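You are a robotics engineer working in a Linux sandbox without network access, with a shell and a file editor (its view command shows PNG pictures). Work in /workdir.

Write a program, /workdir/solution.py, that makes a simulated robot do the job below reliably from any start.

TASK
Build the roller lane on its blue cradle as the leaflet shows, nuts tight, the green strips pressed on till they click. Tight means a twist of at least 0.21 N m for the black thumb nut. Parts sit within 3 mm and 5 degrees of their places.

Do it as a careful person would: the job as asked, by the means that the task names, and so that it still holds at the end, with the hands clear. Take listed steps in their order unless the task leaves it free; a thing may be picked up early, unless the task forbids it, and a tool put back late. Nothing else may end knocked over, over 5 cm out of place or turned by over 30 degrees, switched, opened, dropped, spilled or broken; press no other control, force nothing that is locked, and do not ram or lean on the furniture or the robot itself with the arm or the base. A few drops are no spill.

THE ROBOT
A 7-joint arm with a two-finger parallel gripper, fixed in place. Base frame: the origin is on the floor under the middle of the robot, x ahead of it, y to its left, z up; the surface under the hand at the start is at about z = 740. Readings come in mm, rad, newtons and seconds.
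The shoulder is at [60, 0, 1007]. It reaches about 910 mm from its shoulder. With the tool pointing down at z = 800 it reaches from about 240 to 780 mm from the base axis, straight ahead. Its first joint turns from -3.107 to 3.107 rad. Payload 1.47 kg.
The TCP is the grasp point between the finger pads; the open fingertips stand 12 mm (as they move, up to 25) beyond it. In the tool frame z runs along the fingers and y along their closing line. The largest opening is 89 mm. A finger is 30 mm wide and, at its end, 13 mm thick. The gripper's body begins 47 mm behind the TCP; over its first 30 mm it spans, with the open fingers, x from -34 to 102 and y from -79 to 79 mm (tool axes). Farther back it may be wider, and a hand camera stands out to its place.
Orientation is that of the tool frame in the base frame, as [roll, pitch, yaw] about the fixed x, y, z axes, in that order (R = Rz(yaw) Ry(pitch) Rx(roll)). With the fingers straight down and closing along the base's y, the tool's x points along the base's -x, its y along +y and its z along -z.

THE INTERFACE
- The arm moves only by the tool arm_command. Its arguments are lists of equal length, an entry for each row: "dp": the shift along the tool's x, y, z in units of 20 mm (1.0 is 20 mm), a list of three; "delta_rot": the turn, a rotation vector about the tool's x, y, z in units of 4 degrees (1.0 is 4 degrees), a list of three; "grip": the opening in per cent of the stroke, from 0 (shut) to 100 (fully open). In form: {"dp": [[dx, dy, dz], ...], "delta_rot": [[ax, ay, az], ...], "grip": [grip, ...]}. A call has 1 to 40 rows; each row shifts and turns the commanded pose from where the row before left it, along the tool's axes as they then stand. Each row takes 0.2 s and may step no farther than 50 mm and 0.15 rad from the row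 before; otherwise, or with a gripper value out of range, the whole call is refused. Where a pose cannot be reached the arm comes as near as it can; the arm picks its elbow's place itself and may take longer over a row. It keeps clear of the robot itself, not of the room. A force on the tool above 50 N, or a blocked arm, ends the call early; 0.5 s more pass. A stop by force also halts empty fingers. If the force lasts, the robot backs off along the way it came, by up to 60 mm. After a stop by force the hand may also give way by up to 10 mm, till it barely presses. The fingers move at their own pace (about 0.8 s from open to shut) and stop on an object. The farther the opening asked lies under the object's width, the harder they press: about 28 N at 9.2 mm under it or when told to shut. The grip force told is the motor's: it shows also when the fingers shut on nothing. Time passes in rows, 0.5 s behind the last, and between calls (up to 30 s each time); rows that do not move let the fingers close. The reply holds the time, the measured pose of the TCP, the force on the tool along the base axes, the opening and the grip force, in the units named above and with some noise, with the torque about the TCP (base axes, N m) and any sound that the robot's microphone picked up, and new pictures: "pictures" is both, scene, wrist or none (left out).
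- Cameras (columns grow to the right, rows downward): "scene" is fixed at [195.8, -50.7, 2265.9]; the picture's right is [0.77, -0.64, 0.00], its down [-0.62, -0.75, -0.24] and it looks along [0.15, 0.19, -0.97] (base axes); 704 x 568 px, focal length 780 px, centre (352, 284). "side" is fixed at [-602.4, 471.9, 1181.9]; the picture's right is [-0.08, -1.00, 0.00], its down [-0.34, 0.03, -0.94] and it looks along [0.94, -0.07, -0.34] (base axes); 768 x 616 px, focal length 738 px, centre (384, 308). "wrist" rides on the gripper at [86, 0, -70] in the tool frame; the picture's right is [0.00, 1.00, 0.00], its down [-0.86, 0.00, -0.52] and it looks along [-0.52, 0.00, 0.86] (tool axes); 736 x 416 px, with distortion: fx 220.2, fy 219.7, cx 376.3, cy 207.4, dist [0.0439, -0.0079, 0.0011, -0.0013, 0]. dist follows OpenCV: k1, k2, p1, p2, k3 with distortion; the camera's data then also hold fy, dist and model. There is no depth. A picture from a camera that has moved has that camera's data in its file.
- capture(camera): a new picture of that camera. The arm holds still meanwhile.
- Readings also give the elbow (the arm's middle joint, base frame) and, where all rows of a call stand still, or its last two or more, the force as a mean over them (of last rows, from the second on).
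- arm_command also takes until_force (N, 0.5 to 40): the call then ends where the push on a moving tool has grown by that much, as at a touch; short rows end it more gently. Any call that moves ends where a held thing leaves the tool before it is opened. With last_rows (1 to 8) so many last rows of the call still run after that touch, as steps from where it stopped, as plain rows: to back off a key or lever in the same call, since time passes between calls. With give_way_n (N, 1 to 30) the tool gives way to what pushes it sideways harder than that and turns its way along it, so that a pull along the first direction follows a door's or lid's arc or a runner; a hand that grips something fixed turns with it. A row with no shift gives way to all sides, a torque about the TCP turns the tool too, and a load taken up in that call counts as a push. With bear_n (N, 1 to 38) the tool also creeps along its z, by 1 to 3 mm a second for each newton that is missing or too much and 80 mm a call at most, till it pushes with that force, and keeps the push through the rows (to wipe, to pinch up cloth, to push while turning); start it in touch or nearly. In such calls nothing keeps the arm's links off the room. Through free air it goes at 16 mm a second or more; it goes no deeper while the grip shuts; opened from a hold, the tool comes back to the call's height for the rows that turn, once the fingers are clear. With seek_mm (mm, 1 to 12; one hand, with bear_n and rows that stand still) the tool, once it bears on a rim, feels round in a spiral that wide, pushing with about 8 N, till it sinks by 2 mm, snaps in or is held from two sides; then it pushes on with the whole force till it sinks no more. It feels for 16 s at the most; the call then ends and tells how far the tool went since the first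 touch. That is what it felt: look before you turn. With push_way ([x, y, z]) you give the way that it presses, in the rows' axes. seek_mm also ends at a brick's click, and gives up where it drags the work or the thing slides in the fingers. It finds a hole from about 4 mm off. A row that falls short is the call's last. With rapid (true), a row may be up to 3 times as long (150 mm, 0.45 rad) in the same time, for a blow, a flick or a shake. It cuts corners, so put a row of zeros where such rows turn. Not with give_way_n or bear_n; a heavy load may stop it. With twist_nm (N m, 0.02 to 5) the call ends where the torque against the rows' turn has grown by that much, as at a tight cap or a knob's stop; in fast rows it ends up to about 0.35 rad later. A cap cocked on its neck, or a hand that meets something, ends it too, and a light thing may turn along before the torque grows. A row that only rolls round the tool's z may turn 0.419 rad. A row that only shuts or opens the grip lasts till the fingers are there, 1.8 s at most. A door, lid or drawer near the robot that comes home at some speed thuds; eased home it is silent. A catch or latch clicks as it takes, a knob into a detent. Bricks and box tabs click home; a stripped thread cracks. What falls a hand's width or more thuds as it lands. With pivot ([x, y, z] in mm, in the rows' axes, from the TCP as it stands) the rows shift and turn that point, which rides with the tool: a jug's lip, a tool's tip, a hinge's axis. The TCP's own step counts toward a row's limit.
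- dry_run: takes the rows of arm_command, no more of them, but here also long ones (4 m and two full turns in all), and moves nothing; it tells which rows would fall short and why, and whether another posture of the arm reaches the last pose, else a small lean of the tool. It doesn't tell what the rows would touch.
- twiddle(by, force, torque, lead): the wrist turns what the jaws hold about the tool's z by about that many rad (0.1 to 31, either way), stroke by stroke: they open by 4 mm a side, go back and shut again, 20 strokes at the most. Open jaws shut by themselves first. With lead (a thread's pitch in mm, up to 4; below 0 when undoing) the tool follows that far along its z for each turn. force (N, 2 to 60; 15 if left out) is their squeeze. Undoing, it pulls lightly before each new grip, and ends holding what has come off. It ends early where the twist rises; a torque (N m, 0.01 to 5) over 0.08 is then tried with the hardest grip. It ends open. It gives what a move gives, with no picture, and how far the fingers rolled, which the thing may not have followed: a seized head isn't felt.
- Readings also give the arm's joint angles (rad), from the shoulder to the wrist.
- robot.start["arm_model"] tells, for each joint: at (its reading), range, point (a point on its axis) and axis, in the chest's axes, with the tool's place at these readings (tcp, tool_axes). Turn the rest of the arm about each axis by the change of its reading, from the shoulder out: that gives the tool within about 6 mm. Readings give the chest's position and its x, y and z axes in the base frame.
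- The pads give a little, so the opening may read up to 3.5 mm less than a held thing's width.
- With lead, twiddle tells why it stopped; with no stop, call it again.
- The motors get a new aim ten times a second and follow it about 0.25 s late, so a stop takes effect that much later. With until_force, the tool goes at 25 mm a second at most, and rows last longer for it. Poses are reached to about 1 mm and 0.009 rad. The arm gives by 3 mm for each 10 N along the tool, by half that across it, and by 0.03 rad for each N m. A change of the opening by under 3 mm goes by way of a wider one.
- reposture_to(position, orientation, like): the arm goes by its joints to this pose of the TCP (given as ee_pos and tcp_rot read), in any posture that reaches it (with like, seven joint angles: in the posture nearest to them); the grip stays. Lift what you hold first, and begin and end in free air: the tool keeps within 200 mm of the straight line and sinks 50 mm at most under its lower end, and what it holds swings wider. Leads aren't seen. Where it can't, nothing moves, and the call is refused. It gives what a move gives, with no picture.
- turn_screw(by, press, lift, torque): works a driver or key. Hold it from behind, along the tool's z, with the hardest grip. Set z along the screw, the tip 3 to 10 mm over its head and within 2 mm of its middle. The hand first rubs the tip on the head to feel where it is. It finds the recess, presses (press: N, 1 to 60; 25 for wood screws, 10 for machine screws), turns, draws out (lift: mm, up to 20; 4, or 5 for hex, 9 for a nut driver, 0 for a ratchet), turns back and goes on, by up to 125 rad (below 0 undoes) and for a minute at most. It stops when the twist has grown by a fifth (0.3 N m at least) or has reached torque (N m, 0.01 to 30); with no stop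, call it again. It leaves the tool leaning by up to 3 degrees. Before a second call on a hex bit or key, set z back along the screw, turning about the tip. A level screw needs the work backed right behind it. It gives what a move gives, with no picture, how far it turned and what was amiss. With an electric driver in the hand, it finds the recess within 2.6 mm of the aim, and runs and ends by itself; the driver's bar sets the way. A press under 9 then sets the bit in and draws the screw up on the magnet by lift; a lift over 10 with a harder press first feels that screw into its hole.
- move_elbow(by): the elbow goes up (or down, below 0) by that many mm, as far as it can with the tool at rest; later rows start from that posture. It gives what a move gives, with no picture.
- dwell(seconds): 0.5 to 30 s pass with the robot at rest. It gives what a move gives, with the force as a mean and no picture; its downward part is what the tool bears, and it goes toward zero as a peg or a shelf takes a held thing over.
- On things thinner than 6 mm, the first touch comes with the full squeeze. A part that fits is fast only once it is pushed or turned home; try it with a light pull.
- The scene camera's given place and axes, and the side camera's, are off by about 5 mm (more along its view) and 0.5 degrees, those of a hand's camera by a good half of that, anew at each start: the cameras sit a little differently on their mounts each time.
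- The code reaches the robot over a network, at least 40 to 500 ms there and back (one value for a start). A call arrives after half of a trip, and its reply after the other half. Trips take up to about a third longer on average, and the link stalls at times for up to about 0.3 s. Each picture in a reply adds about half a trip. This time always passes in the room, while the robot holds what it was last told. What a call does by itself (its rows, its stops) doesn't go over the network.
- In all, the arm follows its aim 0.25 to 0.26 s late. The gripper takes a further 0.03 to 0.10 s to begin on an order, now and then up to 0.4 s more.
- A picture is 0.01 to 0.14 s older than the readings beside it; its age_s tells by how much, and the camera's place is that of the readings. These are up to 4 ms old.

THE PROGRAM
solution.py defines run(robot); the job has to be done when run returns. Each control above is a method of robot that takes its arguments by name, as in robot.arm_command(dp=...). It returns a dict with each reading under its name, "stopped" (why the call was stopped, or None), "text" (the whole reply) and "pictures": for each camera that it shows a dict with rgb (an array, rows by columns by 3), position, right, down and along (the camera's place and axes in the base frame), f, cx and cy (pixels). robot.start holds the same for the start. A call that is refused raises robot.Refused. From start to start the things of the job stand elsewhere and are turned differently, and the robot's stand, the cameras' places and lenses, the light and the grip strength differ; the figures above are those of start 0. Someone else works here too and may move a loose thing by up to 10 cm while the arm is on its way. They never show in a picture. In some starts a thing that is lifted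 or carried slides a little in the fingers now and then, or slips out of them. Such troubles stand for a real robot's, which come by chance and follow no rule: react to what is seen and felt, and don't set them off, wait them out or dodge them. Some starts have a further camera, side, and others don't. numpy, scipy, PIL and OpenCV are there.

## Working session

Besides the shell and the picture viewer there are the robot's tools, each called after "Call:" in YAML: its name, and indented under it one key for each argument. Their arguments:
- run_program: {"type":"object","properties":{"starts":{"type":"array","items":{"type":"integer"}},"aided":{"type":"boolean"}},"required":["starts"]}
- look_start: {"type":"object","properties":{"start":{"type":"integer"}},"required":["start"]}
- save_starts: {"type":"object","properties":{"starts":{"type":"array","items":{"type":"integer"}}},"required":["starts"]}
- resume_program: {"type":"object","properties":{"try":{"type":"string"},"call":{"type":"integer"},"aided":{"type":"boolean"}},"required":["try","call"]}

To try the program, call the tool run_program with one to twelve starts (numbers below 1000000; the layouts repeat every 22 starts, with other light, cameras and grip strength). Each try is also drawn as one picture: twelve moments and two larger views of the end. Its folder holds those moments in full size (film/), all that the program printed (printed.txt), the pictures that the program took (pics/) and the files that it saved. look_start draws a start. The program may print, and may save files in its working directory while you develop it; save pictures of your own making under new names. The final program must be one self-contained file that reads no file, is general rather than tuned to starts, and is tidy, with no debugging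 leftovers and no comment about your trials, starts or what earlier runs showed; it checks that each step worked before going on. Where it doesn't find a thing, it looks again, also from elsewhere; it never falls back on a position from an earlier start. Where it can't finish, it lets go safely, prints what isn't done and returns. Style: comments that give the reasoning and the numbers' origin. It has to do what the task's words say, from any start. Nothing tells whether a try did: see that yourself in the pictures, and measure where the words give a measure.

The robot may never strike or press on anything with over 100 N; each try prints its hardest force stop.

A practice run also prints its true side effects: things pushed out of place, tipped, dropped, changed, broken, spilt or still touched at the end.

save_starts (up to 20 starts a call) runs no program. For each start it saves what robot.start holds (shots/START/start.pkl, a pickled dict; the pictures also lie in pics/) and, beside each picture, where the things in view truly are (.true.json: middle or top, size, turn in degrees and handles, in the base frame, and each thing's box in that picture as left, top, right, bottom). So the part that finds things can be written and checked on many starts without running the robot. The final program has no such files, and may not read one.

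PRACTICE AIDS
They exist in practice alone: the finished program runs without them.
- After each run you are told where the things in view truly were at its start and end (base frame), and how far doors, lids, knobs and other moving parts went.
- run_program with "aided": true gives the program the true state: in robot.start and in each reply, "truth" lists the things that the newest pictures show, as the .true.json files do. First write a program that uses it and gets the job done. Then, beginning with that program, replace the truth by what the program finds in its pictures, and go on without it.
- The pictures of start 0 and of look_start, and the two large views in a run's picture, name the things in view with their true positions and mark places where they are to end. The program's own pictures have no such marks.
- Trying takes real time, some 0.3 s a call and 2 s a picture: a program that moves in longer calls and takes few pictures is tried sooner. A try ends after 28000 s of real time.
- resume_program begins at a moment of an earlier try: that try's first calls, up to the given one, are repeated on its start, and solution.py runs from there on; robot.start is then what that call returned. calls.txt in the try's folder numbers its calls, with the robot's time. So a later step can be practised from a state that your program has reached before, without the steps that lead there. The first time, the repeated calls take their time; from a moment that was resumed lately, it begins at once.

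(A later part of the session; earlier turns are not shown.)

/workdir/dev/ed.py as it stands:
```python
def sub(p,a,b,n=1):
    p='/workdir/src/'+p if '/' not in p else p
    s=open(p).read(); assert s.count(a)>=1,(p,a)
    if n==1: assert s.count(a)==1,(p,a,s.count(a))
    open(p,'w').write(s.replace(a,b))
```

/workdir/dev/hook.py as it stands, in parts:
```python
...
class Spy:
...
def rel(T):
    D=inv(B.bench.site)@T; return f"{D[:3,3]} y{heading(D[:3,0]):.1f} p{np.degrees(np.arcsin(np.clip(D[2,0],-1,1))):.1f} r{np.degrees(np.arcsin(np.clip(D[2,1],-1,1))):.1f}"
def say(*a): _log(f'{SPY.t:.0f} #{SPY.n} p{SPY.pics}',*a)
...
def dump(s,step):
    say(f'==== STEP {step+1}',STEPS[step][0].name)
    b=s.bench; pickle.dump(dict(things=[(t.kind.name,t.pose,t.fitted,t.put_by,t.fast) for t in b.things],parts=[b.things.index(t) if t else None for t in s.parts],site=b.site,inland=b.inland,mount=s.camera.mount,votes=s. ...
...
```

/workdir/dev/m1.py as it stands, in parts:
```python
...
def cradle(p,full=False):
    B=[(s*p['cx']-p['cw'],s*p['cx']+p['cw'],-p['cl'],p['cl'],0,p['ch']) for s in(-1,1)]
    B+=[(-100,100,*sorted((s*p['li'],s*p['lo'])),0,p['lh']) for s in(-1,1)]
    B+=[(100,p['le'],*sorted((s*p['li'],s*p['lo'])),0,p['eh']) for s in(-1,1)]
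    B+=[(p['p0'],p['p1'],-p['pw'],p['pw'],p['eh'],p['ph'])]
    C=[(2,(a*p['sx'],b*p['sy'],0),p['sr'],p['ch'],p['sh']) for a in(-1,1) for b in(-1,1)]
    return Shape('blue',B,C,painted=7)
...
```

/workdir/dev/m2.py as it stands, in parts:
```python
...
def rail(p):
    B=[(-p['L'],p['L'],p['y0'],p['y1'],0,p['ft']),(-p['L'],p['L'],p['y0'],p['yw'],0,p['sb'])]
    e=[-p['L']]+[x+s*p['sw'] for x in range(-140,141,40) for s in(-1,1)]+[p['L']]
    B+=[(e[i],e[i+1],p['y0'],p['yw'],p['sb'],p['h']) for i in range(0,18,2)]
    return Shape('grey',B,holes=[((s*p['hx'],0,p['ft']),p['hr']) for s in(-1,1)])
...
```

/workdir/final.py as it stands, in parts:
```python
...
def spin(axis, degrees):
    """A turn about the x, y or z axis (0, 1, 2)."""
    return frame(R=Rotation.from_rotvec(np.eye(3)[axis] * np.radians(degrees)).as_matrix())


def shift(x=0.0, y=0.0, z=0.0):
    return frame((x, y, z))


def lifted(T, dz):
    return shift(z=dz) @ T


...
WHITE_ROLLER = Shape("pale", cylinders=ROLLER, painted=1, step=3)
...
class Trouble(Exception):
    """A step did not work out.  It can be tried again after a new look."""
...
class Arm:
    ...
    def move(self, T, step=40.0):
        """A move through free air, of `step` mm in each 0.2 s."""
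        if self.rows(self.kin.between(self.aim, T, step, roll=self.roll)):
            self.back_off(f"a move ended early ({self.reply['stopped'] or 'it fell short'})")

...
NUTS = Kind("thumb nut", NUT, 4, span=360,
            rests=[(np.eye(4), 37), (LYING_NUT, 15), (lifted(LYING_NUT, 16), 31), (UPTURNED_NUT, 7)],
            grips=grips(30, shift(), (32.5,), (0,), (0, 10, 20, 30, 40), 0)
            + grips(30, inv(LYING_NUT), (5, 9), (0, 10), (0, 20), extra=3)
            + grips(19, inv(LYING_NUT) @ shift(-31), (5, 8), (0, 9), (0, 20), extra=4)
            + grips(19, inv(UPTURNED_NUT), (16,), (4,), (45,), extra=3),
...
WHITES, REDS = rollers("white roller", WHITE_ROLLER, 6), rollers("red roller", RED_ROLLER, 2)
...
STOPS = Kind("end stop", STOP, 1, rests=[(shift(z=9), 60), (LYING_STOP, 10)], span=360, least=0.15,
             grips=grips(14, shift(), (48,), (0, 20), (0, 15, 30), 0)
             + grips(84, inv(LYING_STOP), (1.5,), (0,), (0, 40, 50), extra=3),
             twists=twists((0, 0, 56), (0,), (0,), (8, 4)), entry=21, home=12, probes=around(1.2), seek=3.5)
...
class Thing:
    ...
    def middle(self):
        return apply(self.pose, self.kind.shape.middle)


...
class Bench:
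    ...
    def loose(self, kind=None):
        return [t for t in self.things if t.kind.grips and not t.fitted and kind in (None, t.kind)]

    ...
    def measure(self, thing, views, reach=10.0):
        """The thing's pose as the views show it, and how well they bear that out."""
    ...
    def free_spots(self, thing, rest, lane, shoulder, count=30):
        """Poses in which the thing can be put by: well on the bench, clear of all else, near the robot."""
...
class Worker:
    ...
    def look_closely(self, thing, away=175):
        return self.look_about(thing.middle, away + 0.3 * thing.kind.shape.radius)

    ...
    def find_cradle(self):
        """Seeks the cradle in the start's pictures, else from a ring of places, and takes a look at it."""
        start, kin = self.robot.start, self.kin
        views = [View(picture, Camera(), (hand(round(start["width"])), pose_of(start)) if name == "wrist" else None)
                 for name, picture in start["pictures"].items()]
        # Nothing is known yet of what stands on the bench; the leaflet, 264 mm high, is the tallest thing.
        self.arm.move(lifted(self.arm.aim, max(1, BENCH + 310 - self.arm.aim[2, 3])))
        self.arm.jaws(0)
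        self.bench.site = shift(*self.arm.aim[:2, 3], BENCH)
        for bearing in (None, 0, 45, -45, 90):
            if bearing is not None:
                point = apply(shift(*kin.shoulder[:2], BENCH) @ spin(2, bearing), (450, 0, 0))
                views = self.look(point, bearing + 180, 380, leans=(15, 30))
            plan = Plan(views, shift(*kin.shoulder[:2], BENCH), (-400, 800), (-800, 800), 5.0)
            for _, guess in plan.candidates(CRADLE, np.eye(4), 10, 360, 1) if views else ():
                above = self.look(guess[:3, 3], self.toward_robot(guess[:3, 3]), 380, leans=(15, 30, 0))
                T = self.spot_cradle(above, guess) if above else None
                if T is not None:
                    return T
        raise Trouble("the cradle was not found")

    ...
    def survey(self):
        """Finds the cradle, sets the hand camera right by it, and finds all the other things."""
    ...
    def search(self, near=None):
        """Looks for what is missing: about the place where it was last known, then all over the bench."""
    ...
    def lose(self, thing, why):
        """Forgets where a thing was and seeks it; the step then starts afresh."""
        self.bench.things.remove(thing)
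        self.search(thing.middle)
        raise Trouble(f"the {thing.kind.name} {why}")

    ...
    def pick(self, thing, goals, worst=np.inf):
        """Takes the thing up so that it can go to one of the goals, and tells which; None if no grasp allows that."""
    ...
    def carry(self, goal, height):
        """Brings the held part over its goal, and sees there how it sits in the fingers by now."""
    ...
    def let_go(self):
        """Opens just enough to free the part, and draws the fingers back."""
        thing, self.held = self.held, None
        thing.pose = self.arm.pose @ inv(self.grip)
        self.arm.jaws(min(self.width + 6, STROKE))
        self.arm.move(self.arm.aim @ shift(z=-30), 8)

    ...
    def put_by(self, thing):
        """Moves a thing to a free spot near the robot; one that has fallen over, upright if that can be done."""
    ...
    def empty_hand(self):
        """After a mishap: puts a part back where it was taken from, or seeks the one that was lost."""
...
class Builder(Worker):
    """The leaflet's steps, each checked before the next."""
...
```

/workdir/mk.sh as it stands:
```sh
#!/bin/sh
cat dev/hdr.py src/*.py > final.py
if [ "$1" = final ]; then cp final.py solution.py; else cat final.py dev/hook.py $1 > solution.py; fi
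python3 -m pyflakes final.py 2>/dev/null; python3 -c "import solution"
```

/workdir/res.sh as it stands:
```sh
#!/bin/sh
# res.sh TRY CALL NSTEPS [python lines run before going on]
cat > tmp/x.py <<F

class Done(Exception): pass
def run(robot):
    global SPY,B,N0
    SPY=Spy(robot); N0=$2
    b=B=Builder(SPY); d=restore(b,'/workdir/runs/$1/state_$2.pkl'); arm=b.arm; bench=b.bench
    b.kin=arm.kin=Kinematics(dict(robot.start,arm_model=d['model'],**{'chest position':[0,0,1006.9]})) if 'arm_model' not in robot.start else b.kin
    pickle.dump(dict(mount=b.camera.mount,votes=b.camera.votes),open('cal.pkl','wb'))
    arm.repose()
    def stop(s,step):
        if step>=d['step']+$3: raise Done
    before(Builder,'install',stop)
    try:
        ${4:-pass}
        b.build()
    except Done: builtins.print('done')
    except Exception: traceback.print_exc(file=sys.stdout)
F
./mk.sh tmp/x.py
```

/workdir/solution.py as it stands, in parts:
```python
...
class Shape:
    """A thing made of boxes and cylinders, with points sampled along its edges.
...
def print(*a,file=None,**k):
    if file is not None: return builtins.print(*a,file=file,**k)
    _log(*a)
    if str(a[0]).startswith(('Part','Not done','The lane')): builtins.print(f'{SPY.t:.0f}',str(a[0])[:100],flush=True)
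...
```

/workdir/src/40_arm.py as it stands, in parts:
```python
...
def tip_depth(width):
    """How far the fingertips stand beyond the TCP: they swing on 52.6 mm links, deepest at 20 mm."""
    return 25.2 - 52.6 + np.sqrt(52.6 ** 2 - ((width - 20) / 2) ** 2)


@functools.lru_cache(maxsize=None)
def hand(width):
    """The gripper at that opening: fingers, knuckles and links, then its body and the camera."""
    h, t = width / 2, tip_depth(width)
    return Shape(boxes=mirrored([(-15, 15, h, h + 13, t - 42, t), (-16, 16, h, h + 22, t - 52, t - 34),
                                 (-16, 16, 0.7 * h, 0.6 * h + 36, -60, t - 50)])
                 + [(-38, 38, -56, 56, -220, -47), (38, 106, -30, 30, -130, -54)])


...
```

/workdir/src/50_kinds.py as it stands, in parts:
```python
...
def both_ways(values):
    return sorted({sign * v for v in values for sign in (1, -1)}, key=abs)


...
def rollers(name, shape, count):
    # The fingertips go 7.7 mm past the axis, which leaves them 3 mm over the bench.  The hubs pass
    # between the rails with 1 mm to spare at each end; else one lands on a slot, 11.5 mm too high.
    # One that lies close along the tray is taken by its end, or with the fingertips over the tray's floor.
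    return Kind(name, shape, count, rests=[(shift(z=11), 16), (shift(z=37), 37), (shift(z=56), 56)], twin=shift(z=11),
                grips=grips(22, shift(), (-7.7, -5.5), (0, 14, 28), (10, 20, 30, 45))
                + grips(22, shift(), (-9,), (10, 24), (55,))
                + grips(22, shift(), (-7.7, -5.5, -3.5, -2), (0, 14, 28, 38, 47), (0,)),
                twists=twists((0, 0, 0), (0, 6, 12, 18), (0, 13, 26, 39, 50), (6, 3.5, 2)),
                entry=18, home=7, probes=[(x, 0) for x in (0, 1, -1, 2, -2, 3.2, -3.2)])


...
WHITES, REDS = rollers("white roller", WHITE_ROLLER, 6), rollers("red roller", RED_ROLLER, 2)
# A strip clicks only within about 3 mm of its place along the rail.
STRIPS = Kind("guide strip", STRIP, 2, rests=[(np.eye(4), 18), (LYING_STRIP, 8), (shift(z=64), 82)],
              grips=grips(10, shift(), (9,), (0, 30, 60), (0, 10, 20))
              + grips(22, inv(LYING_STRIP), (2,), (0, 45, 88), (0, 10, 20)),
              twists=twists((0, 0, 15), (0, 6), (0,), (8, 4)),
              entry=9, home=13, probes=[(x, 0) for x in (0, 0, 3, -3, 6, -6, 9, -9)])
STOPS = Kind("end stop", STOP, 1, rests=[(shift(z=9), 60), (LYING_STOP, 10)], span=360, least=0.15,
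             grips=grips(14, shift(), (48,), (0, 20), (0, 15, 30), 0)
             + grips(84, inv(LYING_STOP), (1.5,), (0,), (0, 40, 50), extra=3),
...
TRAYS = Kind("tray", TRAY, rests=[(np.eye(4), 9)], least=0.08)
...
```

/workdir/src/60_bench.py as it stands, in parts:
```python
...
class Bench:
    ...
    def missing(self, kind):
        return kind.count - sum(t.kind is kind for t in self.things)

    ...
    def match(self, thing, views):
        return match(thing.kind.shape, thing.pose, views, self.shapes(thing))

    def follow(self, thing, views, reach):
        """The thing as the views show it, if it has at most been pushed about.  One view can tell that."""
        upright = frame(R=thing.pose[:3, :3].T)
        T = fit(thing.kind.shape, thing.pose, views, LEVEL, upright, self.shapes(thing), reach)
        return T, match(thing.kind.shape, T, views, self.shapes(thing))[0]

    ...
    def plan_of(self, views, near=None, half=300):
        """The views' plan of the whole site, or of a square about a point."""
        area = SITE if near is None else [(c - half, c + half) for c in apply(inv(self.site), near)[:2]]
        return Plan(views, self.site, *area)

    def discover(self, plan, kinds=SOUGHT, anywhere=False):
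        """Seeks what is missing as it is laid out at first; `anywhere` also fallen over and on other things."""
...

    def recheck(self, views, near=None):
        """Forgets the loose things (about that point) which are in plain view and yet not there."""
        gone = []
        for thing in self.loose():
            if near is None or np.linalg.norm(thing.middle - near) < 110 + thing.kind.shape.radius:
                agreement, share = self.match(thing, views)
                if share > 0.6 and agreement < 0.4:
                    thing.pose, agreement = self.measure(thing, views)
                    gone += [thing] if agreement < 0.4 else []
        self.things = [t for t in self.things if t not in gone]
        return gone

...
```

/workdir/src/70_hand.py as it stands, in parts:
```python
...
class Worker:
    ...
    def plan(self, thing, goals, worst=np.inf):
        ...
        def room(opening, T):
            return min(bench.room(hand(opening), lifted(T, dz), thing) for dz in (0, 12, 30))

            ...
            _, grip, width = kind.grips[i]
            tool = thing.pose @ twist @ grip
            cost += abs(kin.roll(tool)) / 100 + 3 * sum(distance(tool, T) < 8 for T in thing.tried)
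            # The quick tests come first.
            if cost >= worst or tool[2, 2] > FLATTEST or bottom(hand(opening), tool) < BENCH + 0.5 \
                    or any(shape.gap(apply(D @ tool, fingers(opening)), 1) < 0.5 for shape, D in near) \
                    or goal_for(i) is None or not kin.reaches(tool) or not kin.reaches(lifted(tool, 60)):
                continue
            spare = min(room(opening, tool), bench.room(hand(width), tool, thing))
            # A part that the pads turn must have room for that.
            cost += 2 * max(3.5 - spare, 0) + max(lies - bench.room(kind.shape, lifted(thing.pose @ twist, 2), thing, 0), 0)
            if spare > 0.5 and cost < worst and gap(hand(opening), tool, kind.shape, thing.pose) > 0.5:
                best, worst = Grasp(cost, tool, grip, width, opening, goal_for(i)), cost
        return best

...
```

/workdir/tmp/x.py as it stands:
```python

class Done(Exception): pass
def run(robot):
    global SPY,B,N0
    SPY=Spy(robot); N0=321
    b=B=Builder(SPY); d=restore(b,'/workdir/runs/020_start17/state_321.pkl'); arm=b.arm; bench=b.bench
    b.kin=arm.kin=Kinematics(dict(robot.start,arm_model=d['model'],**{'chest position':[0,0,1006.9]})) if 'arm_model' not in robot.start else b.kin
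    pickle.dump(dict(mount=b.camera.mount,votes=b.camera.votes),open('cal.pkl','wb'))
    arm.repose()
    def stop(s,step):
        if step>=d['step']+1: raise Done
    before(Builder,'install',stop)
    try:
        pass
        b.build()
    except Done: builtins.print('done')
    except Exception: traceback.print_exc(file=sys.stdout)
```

View /workdir/tmp/a.png

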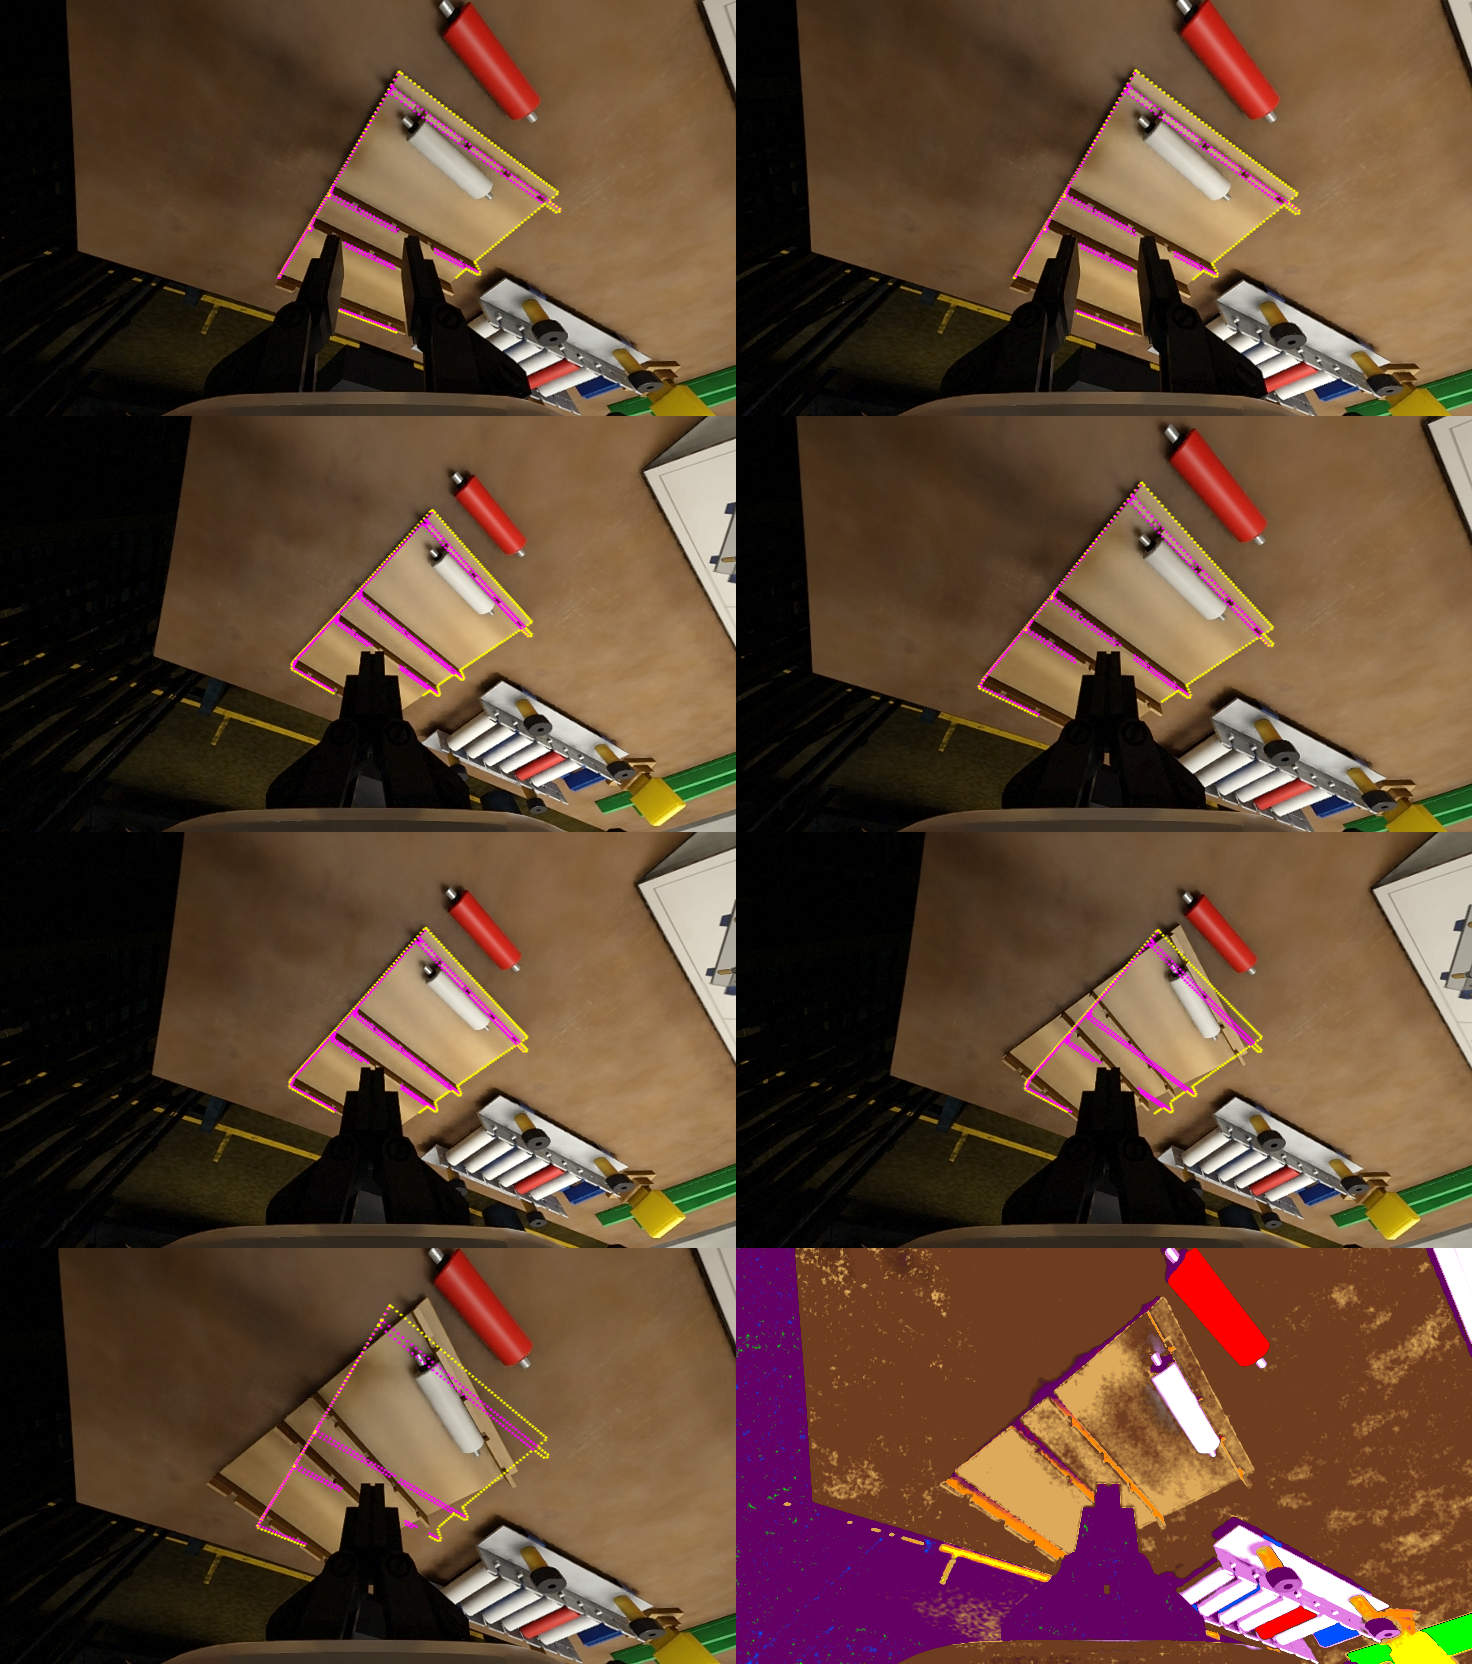

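```bash
cd /workdir && cat dev/ed.py && python3 - <<'E'
exec(open('dev/ed.py').read())
sub('src/40_arm.py','''@functools.lru_cache(maxsize=None)
def fingers(width):''','''@functools.lru_cache(maxsize=None)
def jaw_space(width):
    """The space between the pads, which they sweep as they shut."""
    return Shape(boxes=[(-15, 15, -width / 2, width / 2, tip_depth(width) - 40, tip_depth(width))])


@functools.lru_cache(maxsize=None)
def fingers(width):''')
sub('src/70_hand.py','''            spare = min(room(opening, tool), bench.room(hand(width), tool, thing))
''','''            spare = min(room(opening, tool), *(bench.room(s, tool, thing) for s in (hand(width), jaw_space(opening))))
''')
sub('src/60_bench.py','''    def recheck(self, views, near=None):
        """Forgets the loose things (about that point) which are in plain view and yet not there."""
        gone = []
''','''    def track_tray(self, views):
        """The tray stands loose, and a finger may have pushed it.  Its outline matches by 0.5 at best, else by 0.1."""
        for tray in [t for t in self.things if t.kind is TRAYS and self.match(t, views)[1] > 0.5]:
            pose, agreement = self.follow(tray, views, 10)
            if agreement > 0.3:
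                tray.pose = pose
            else:
                self.things.remove(tray)
                self.discover(self.plan_of(views, tray.middle), [TRAYS])
                self.things += [tray] * self.missing(TRAYS)

    def recheck(self, views, near=None):
        """Forgets the loose things (about that point) which are in plain view and yet not there."""
        self.track_tray(views)
        gone = []
''')
sub('src/50_kinds.py','''probes=[(x, 0) for x in (0, 1, -1, 2, -2, 3.2, -3.2)])''','''probes=[(x, 0) for x in both_ways((0, 0.6, 1.2, 2, 3.2))])''')
sub('src/50_kinds.py','''# A strip clicks only within about 3 mm of its place along the rail.''','''# A strip's groove takes the rail from 1 mm off, and it clicks only within 3 mm of its place along it.''')
sub('src/50_kinds.py','''entry=9, home=13, probes=[(x, 0) for x in (0, 0, 3, -3, 6, -6, 9, -9)])''','''entry=9, home=13,
              probes=sorted(itertools.product(both_ways((0, 3, 6, 9)), both_ways((0, 1, 2))),
                            key=lambda p: abs(p[0]) / 2.5 + abs(p[1]))[:17])''')
E
./res.sh 023_start221 713 1 && python3 -c "
import solution as s; print(s.STRIPS.probes)"
```

```text
def sub(p,a,b,n=1):
    p='/workdir/src/'+p if '/' not in p else p
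    s=open(p).read(); assert s.count(a)>=1,(p,a)
    if n==1: assert s.count(a)==1,(p,a,s.count(a))
    open(p,'w').write(s.replace(a,b))
[(0, 0), (0, 1), (0, -1), (3, 0), (-3, 0), (0, 2), (0, -2), (3, 1), (3, -1), (-3, 1), (-3, -1), (6, 0), (-6, 0), (3, 2), (3, -2), (-3, 2), (-3, -2)]
```

Call:
resume_program:
  try: "023_start221"
  call: 713
  aided: true

```text
start 221: the program ran to its end; ended at 1525 s after 101 calls; force stops 0; side effects: none; picture: runs/024_start221/film.png
truly, at the start (base frame, mm): blue lane cradle middle [440.0, -7.0, 757.0], turned -90.0 degrees; slotted rail middle [593.0, 51.0, 757.0], turned -95.0 degrees; slotted rail middle [671.0, 50.0, 757.0], turned -91.0 degrees; white roller middle [330.0, 305.0, 751.0], turned -87.0 degrees; white roller middle [406.0, 467.0, 751.0], turned -131.0 degrees; white roller middle [577.0, 256.0, 762.0], turned 0.0 degrees; white roller middle [598.0, 348.0, 760.0], turned -100.0 degrees; red brake roller middle [433.0, 348.0, 762.0], turned 0.0 degrees; white roller middle [453.0, 188.0, 751.0], turned 161.0 degrees; white roller middle [577.0, 490.0, 751.0], turned 166.0 degrees; red brake roller middle [677.0, 364.0, 751.0], turned -97.0 degrees; yellow end stop middle [492.0, -231.0, 782.0], turned -53.0 degrees; green guide strip middle [532.0, -323.0, 751.0], turned -4.0 degrees; green guide strip middle [572.0, -379.0, 751.0], turned 5.0 degrees; black thumb nut middle [385.0, -237.0, 762.0], turned -122.0 degrees; black thumb nut middle [490.0, -447.0, 762.0], turned 175.0 degrees
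truly, at the end (base frame, mm): blue lane cradle middle [439.0, -7.0, 757.0], turned -90.0 degrees; slotted rail middle [511.0, 29.0, 773.0], turned -90.0 degrees; slotted rail middle [369.0, 30.0, 773.0], turned 90.0 degrees; white roller middle [441.0, 130.0, 777.0], turned 179.0 degrees; white roller middle [440.0, 50.0, 777.0], turned 179.0 degrees; white roller middle [440.0, 170.0, 777.0], turned -1.0 degrees; white roller middle [439.0, -70.0, 777.0], turned 179.0 degrees; red brake roller middle [439.0, 10.0, 777.0], turned 0.0 degrees; white roller middle [439.0, 90.0, 777.0], turned 179.0 degrees; white roller middle [440.0, -30.0, 777.0], turned 179.0 degrees; red brake roller middle [677.0, 364.0, 751.0], turned -97.0 degrees; yellow end stop middle [492.0, -231.0, 782.0], turned -53.0 degrees; green guide strip middle [532.0, -323.0, 751.0], turned -4.0 degrees; green guide strip middle [572.0, -379.0, 751.0], turned 5.0 degrees; black thumb nut middle [361.0, 131.0, 781.0], turned -113.0 degrees; black thumb nut middle [359.0, -69.0, 781.0], turned -172.0 degrees
1389 Part 13 (white roller): the white roller was not where it had been.
1437 Part 13 (white roller): a move ended early (stopped in row 11: the held thing left the tool; the com
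done
```

```bash
cd /workdir && cat > dev/scen.py <<'E'


def stage(b,thing,goals,tag):
    """puts the thing into an awkward place, forgets it, and lets the program recover it"""
    bench=b.bench; kind=thing.kind; say('######## STAGE',tag)
    try:
        goal=b.pick(thing,goals)
        if goal is None: return builtins.print(tag,'cannot stage')
        b.carry(goal,20); b.arm.move(goal@b.grip); b.let_go()
    except Trouble as e:
        b.empty_hand(); return builtins.print(tag,'staging failed',str(e)[:50])
    known=list(bench.things); t0=SPY.t; notes=[]
    bench.things.remove(thing); b.search(thing.middle)
    for n in range(6):
        try:
            b.empty_hand()
            if bench.missing(kind): b.search()
            c=[t for t in bench.loose(kind) if t not in known]
            if not c: raise Trouble('not found')
            t=c[0]; notes.append(rel(t.pose))
            dump(b,0)
            b.put_by(t)
            V=b.look_closely(t); t.pose,a=bench.measure(t,V)
            if a<0.35: b.lose(t,'is not where it was put')
            if kind is NUTS and t.pose[2,2]<0.9: raise Trouble('still lying')
            return builtins.print(tag,'OK',f'{SPY.t-t0:.0f}s',notes)
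        except (Trouble,SPY.Refused) as e:
            say('TROUBLE',e); notes.append(str(e)[:40])
    builtins.print(tag,'FAILED',notes)
def run(robot):
    global SPY,B
    SPY=Spy(robot); b=B=Builder(SPY); bench=b.bench
    try:
        b.survey(); rng=np.random.default_rng(int(abs(b.cradle.pose[:2,3].sum())*100))
        for sc in SCEN: sc(b,bench,rng)
    except Exception: traceback.print_exc(file=sys.stdout)
def near(b,kind): return min((t for t in b.bench.loose(kind) if kind is not WHITES or t.middle[2]<753),key=lambda t:abs(np.linalg.norm(t.middle[:2])-500))
def wall(b,bench,rng):
    tray=[t for t in bench.things if t.kind is TRAYS][0]
    G=[tray.pose@shift(x,s*y,40)@spin(2,a) for y in (106,38) for s in (1,-1) for x in (0,30,-30) for a in (0,180)]
    th=near(b,WHITES); G=[g for g in G if bench.room(WHITE_ROLLER,lifted(g,-19),th)>0.5]
    stage(b,th,G,'wall')
def topple(kind,rest,h,where=None):
    def f(b,bench,rng):
        th=near(b,kind)
        S=[shift(z=h)@T@spin(2,a)@rest for T in ([b.cradle.pose@shift(*where)] if where else bench.free_spots(th,np.eye(4),b.cradle.pose,b.kin.shoulder)[:6]) for a in rng.permutation(12)*30]
        stage(b,th,S,f'{kind.name} {where}')
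    return f
E
cat dev/scen.py > tmp/x.py; cat >> tmp/x.py <<'E'
SCEN=[wall,topple(NUTS,spin(1,50),14),topple(NUTS,spin(1,50),30,(140,45,0)),topple(STOPS,spin(0,40),10)]
E
./mk.sh tmp/x.py
```

```text
(no output)
```

Call:
run_program:
  starts: [1,4,9]
  aided: true

```text
start 1: the program ran to its end; ended at 390 s after 171 calls; force stops 0; side effects: none; picture: runs/025_start1/film.png
truly, at the start (base frame, mm): blue lane cradle middle [440.0, -7.0, 757.0], turned -90.0 degrees; slotted rail middle [593.0, 51.0, 757.0], turned -95.0 degrees; slotted rail middle [671.0, 50.0, 757.0], turned -91.0 degrees; white roller middle [330.0, 305.0, 751.0], turned -87.0 degrees; white roller middle [406.0, 467.0, 751.0], turned -131.0 degrees; white roller middle [577.0, 256.0, 762.0], turned 0.0 degrees; white roller middle [598.0, 348.0, 760.0], turned -100.0 degrees; red brake roller middle [433.0, 348.0, 762.0], turned 0.0 degrees; white roller middle [453.0, 188.0, 751.0], turned 161.0 degrees; white roller middle [577.0, 490.0, 751.0], turned 166.0 degrees; red brake roller middle [677.0, 364.0, 751.0], turned -97.0 degrees; yellow end stop middle [492.0, -231.0, 782.0], turned -53.0 degrees; green guide strip middle [532.0, -323.0, 751.0], turned -4.0 degrees; green guide strip middle [572.0, -379.0, 751.0], turned 5.0 degrees; black thumb nut middle [385.0, -237.0, 762.0], turned -122.0 degrees; black thumb nut middle [490.0, -447.0, 762.0], turned 175.0 degrees
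truly, at the end (base frame, mm): blue lane cradle middle [440.0, -7.0, 757.0], turned -90.0 degrees; slotted rail middle [593.0, 51.0, 757.0], turned -95.0 degrees; slotted rail middle [671.0, 50.0, 757.0], turned -91.0 degrees; white roller middle [330.0, 305.0, 751.0], turned -87.0 degrees; white roller middle [406.0, 467.0, 751.0], turned -131.0 degrees; white roller middle [577.0, 256.0, 762.0], turned 0.0 degrees; white roller middle [595.0, 349.0, 760.0], turned -100.0 degrees; red brake roller middle [433.0, 348.0, 762.0], turned 0.0 degrees; white roller middle [608.0, -171.0, 751.0], turned 179.0 degrees; white roller middle [577.0, 490.0, 751.0], turned 166.0 degrees; red brake roller middle [677.0, 364.0, 751.0], turned -97.0 degrees; yellow end stop middle [492.0, -231.0, 782.0], turned -53.0 degrees; green guide strip middle [532.0, -323.0, 751.0], turned -4.0 degrees; green guide strip middle [572.0, -379.0, 751.0], turned 5.0 degrees; black thumb nut middle [350.0, -344.0, 753.0], turned -149.0 degrees; black thumb nut middle [490.0, -447.0, 762.0], turned 175.0 degrees
wall OK 234s ['[-292.7   98.2   19.2] y0.5 p0.2 r0.0', 'the white roller had to be drawn into th', '[-322.6   97.7   18.3] y0.7 p0.3 r-0.0', 'the white roller had to be drawn into th', '[-351.8   99.8   18.6] y0.5 p0.7 r-0.0', 'the white roller had to be drawn into th', '[-381.3   98.6   18.6] y0.5 p1.0 r-0.0']
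Traceback (most recent call last):
  File "solution.py", line 1817, in run
    for sc in SCEN: sc(b,bench,rng)
                    ~~^^^^^^^^^^^^^
  File "solution.py", line 1829, in f
    stage(b,th,S,f'{kind.name} {where}')
    ~~~~~^^^^^^^^^^^^^^^^^^^^^^^^^^^^^^^
  File "solution.py", line 1795, in stage
    bench.things.remove(thing); b.search(thing.middle)
                                ~~~~~~~~^^^^^^^^^^^^^^
  File "solution.py", line 1726, in new
    def new(self,*a,**k): f(self,*a,**k); return old(self,*a,**k)
                                                 ~~~^^^^^^^^^^^^^
  File "solution.py", line 1233, in search
    views = self.overview() if point is None else self.look_about(np.r_[point[:2], BENCH], 270)
                                                  ~~~~~~~~~~~~~~~^^^^^^^^^^^^^^^^^^^^^^^^^^^^^^
  File "solution.py", line 1138, in look_about
    views = self.look(point, facing, away, leans=(36, 28, 20), high=24) or self.look(point, facing, away, leans=(-22,))
            ~~~~~~~~~^^^^^^^^^^^^^^^^^^^^^^^^^^^^^^^^^^^^^^^^^^^^^^^^^^
  File "solution.py", line 1120, in look
    self.unwind()
    ~~~~~~~~~~~^^
  File "solution.py", line 1726, in new
    def new(self,*a,**k): f(self,*a,**k); return old(self,*a,**k)
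                                                 ~~~^^^^^^^^^^^^^
  File "solution.py", line 1109, in unwind
    self.travel(hand_down(high, self.toward_robot(high)))
    ~~~~~~~~~~~^^^^^^^^^^^^^^^^^^^^^^^^^^^^^^^^^^^^^^^^^^
  File "solution.py", line 1100, in travel
    self.arm.move(T, 25 if self.held else 40)
    ~~~~~~~~~~~~~^^^^^^^^^^^^^^^^^^^^^^^^^^^^
  File "solution.py", line 697, in move
    self.back_off(f"a move ended early ({self.reply['stopped'] or 'it fell short'})")
    ~~~~~~~~~~~~~^^^^^^^^^^^^^^^^^^^^^^^^^^^^^^^^^^^^^^^^^^^^^^^^^^^^^^^^^^^^^^^^^^^^
  File "solution.py", line 708, in back_off
    raise Trouble(why)
<run_path>.Trouble: a move ended early (it fell short)

start 4: the program ran to its end; ended at 1137 s after 596 calls; force stops 0; side effects: none; picture: runs/025_start4/film.png
truly, at the start (base frame, mm): blue lane cradle middle [390.0, 193.0, 757.0], turned -90.0 degrees; slotted rail middle [538.0, 195.0, 757.0], turned -95.0 degrees; slotted rail middle [634.0, 202.0, 757.0], turned -94.0 degrees; white roller middle [410.0, 503.0, 760.0], turned 78.0 degrees; white roller middle [383.0, 594.0, 762.0], turned 0.0 degrees; white roller middle [287.0, 532.0, 751.0], turned -97.0 degrees; white roller middle [651.0, 537.0, 751.0], turned -143.0 degrees; red brake roller middle [490.0, 678.0, 751.0], turned -79.0 degrees; white roller middle [388.0, 395.0, 751.0], turned -155.0 degrees; white roller middle [332.0, 665.0, 751.0], turned -168.0 degrees; red brake roller middle [603.0, 656.0, 751.0], turned 110.0 degrees; yellow end stop middle [516.0, -97.0, 782.0], turned -114.0 degrees; green guide strip middle [487.0, -244.0, 751.0], turned 11.0 degrees; green guide strip middle [472.0, -177.0, 751.0], turned -1.0 degrees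; black thumb nut middle [350.0, -22.0, 762.0], turned -83.0 degrees; black thumb nut middle [436.0, 0.0, 762.0], turned -76.0 degrees
truly, at the end (base frame, mm): blue lane cradle middle [390.0, 193.0, 757.0], turned -90.0 degrees; slotted rail middle [538.0, 190.0, 757.0], turned -95.0 degrees; slotted rail middle [634.0, 202.0, 757.0], turned -94.0 degrees; white roller middle [412.0, 503.0, 760.0], turned 79.0 degrees; white roller middle [383.0, 594.0, 762.0], turned 0.0 degrees; white roller middle [287.0, 532.0, 751.0], turned -97.0 degrees; white roller middle [651.0, 537.0, 751.0], turned -143.0 degrees; red brake roller middle [490.0, 678.0, 751.0], turned -79.0 degrees; white roller middle [549.0, -15.0, 751.0], turned 180.0 degrees; white roller middle [332.0, 665.0, 751.0], turned -168.0 degrees; red brake roller middle [603.0, 656.0, 751.0], turned 110.0 degrees; yellow end stop middle [487.0, -346.0, 747.0], turned 91.0 degrees; green guide strip middle [487.0, -244.0, 751.0], turned 11.0 degrees; green guide strip middle [472.0, -177.0, 751.0], turned -1.0 degrees; black thumb nut middle [350.0, -22.0, 762.0], turned -83.0 degrees; black thumb nut middle [401.0, 88.0, 757.0], turned -101.0 degrees
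wall OK 167s ['[-298.9  170.8   19.7] y-0.2 p-0.6 r-0.0', 'the white roller had to be drawn into th', '[-148.9  170.1   19.5] y-0.2 p-0.6 r-0.0', 'the white roller was not under the hand', '[-164.7  171.9   15.9] y0.4 p-6.5 r-0.3']
thumb nut None OK 76s ['[562.4  12.6   9.8] y-117.6 p-79.6 r0.0']
thumb nut (140, 45, 0) FAILED ['not found', 'not found', 'not found', 'not found', 'not found', 'not found']
end stop None OK 182s ['[560.3  24.6  12.3] y-0.7 p-0.5 r85.5']

start 9: the program ran to its end; ended at 546 s after 330 calls; force stops 0; side effects: none; picture: runs/025_start9/film.png
truly, at the start (base frame, mm): blue lane cradle middle [352.0, 341.0, 757.0], turned -45.0 degrees; slotted rail middle [426.0, 483.0, 757.0], turned -48.0 degrees; slotted rail middle [491.0, 544.0, 757.0], turned -52.0 degrees; white roller middle [128.0, 555.0, 762.0], turned 45.0 degrees; white roller middle [124.0, 799.0, 751.0], turned -100.0 degrees; white roller middle [234.0, 526.0, 751.0], turned 45.0 degrees; white roller middle [279.0, 740.0, 751.0], turned 148.0 degrees; red brake roller middle [96.0, 588.0, 762.0], turned 45.0 degrees; white roller middle [75.0, 475.0, 751.0], turned -47.0 degrees; white roller middle [70.0, 767.0, 751.0], turned 136.0 degrees; red brake roller middle [230.0, 657.0, 762.0], turned 45.0 degrees; yellow end stop middle [633.0, 285.0, 782.0], turned -32.0 degrees; green guide strip middle [619.0, 169.0, 751.0], turned 47.0 degrees; green guide strip middle [661.0, 115.0, 751.0], turned 37.0 degrees; black thumb nut middle [697.0, 339.0, 762.0], turned 25.0 degrees; black thumb nut middle [484.0, 110.0, 762.0], turned -113.0 degrees
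truly, at the end (base frame, mm): blue lane cradle middle [352.0, 341.0, 757.0], turned -45.0 degrees; slotted rail middle [426.0, 483.0, 757.0], turned -48.0 degrees; slotted rail middle [491.0, 544.0, 757.0], turned -52.0 degrees; white roller middle [128.0, 555.0, 762.0], turned 45.0 degrees; white roller middle [124.0, 799.0, 751.0], turned -100.0 degrees; white roller middle [234.0, 526.0, 751.0], turned 45.0 degrees; white roller middle [279.0, 740.0, 751.0], turned 148.0 degrees; red brake roller middle [96.0, 588.0, 762.0], turned 45.0 degrees; white roller middle [75.0, 475.0, 751.0], turned -47.0 degrees; white roller middle [70.0, 767.0, 751.0], turned 136.0 degrees; red brake roller middle [230.0, 657.0, 762.0], turned 45.0 degrees; yellow end stop middle [507.0, 178.0, 747.0], turned -135.0 degrees; green guide strip middle [622.0, 166.0, 751.0], turned 48.0 degrees; green guide strip middle [661.0, 115.0, 751.0], turned 37.0 degrees; black thumb nut middle [697.0, 339.0, 762.0], turned 25.0 degrees; black thumb nut middle [517.0, 77.0, 753.0], turned 98.0 degrees
wall cannot stage
thumb nut None OK 74s ['[287.7 -23.7  10.1] y-92.1 p-79.6 r0.1']
thumb nut (140, 45, 0) OK 177s ['[160.9  42.   18.2] y-101.8 p-84.4 r-0.6', 'the thumb nut was not under the hand', '[159.9  42.   17.7] y-103.0 p-85.1 r-0.8', 'still lying', '[303.3  13.9  10. ] y-125.3 p-79.7 r0.1']
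end stop None OK 83s ['[221.4 -13.1  11.1] y29.7 p-0.1 r86.1']
```

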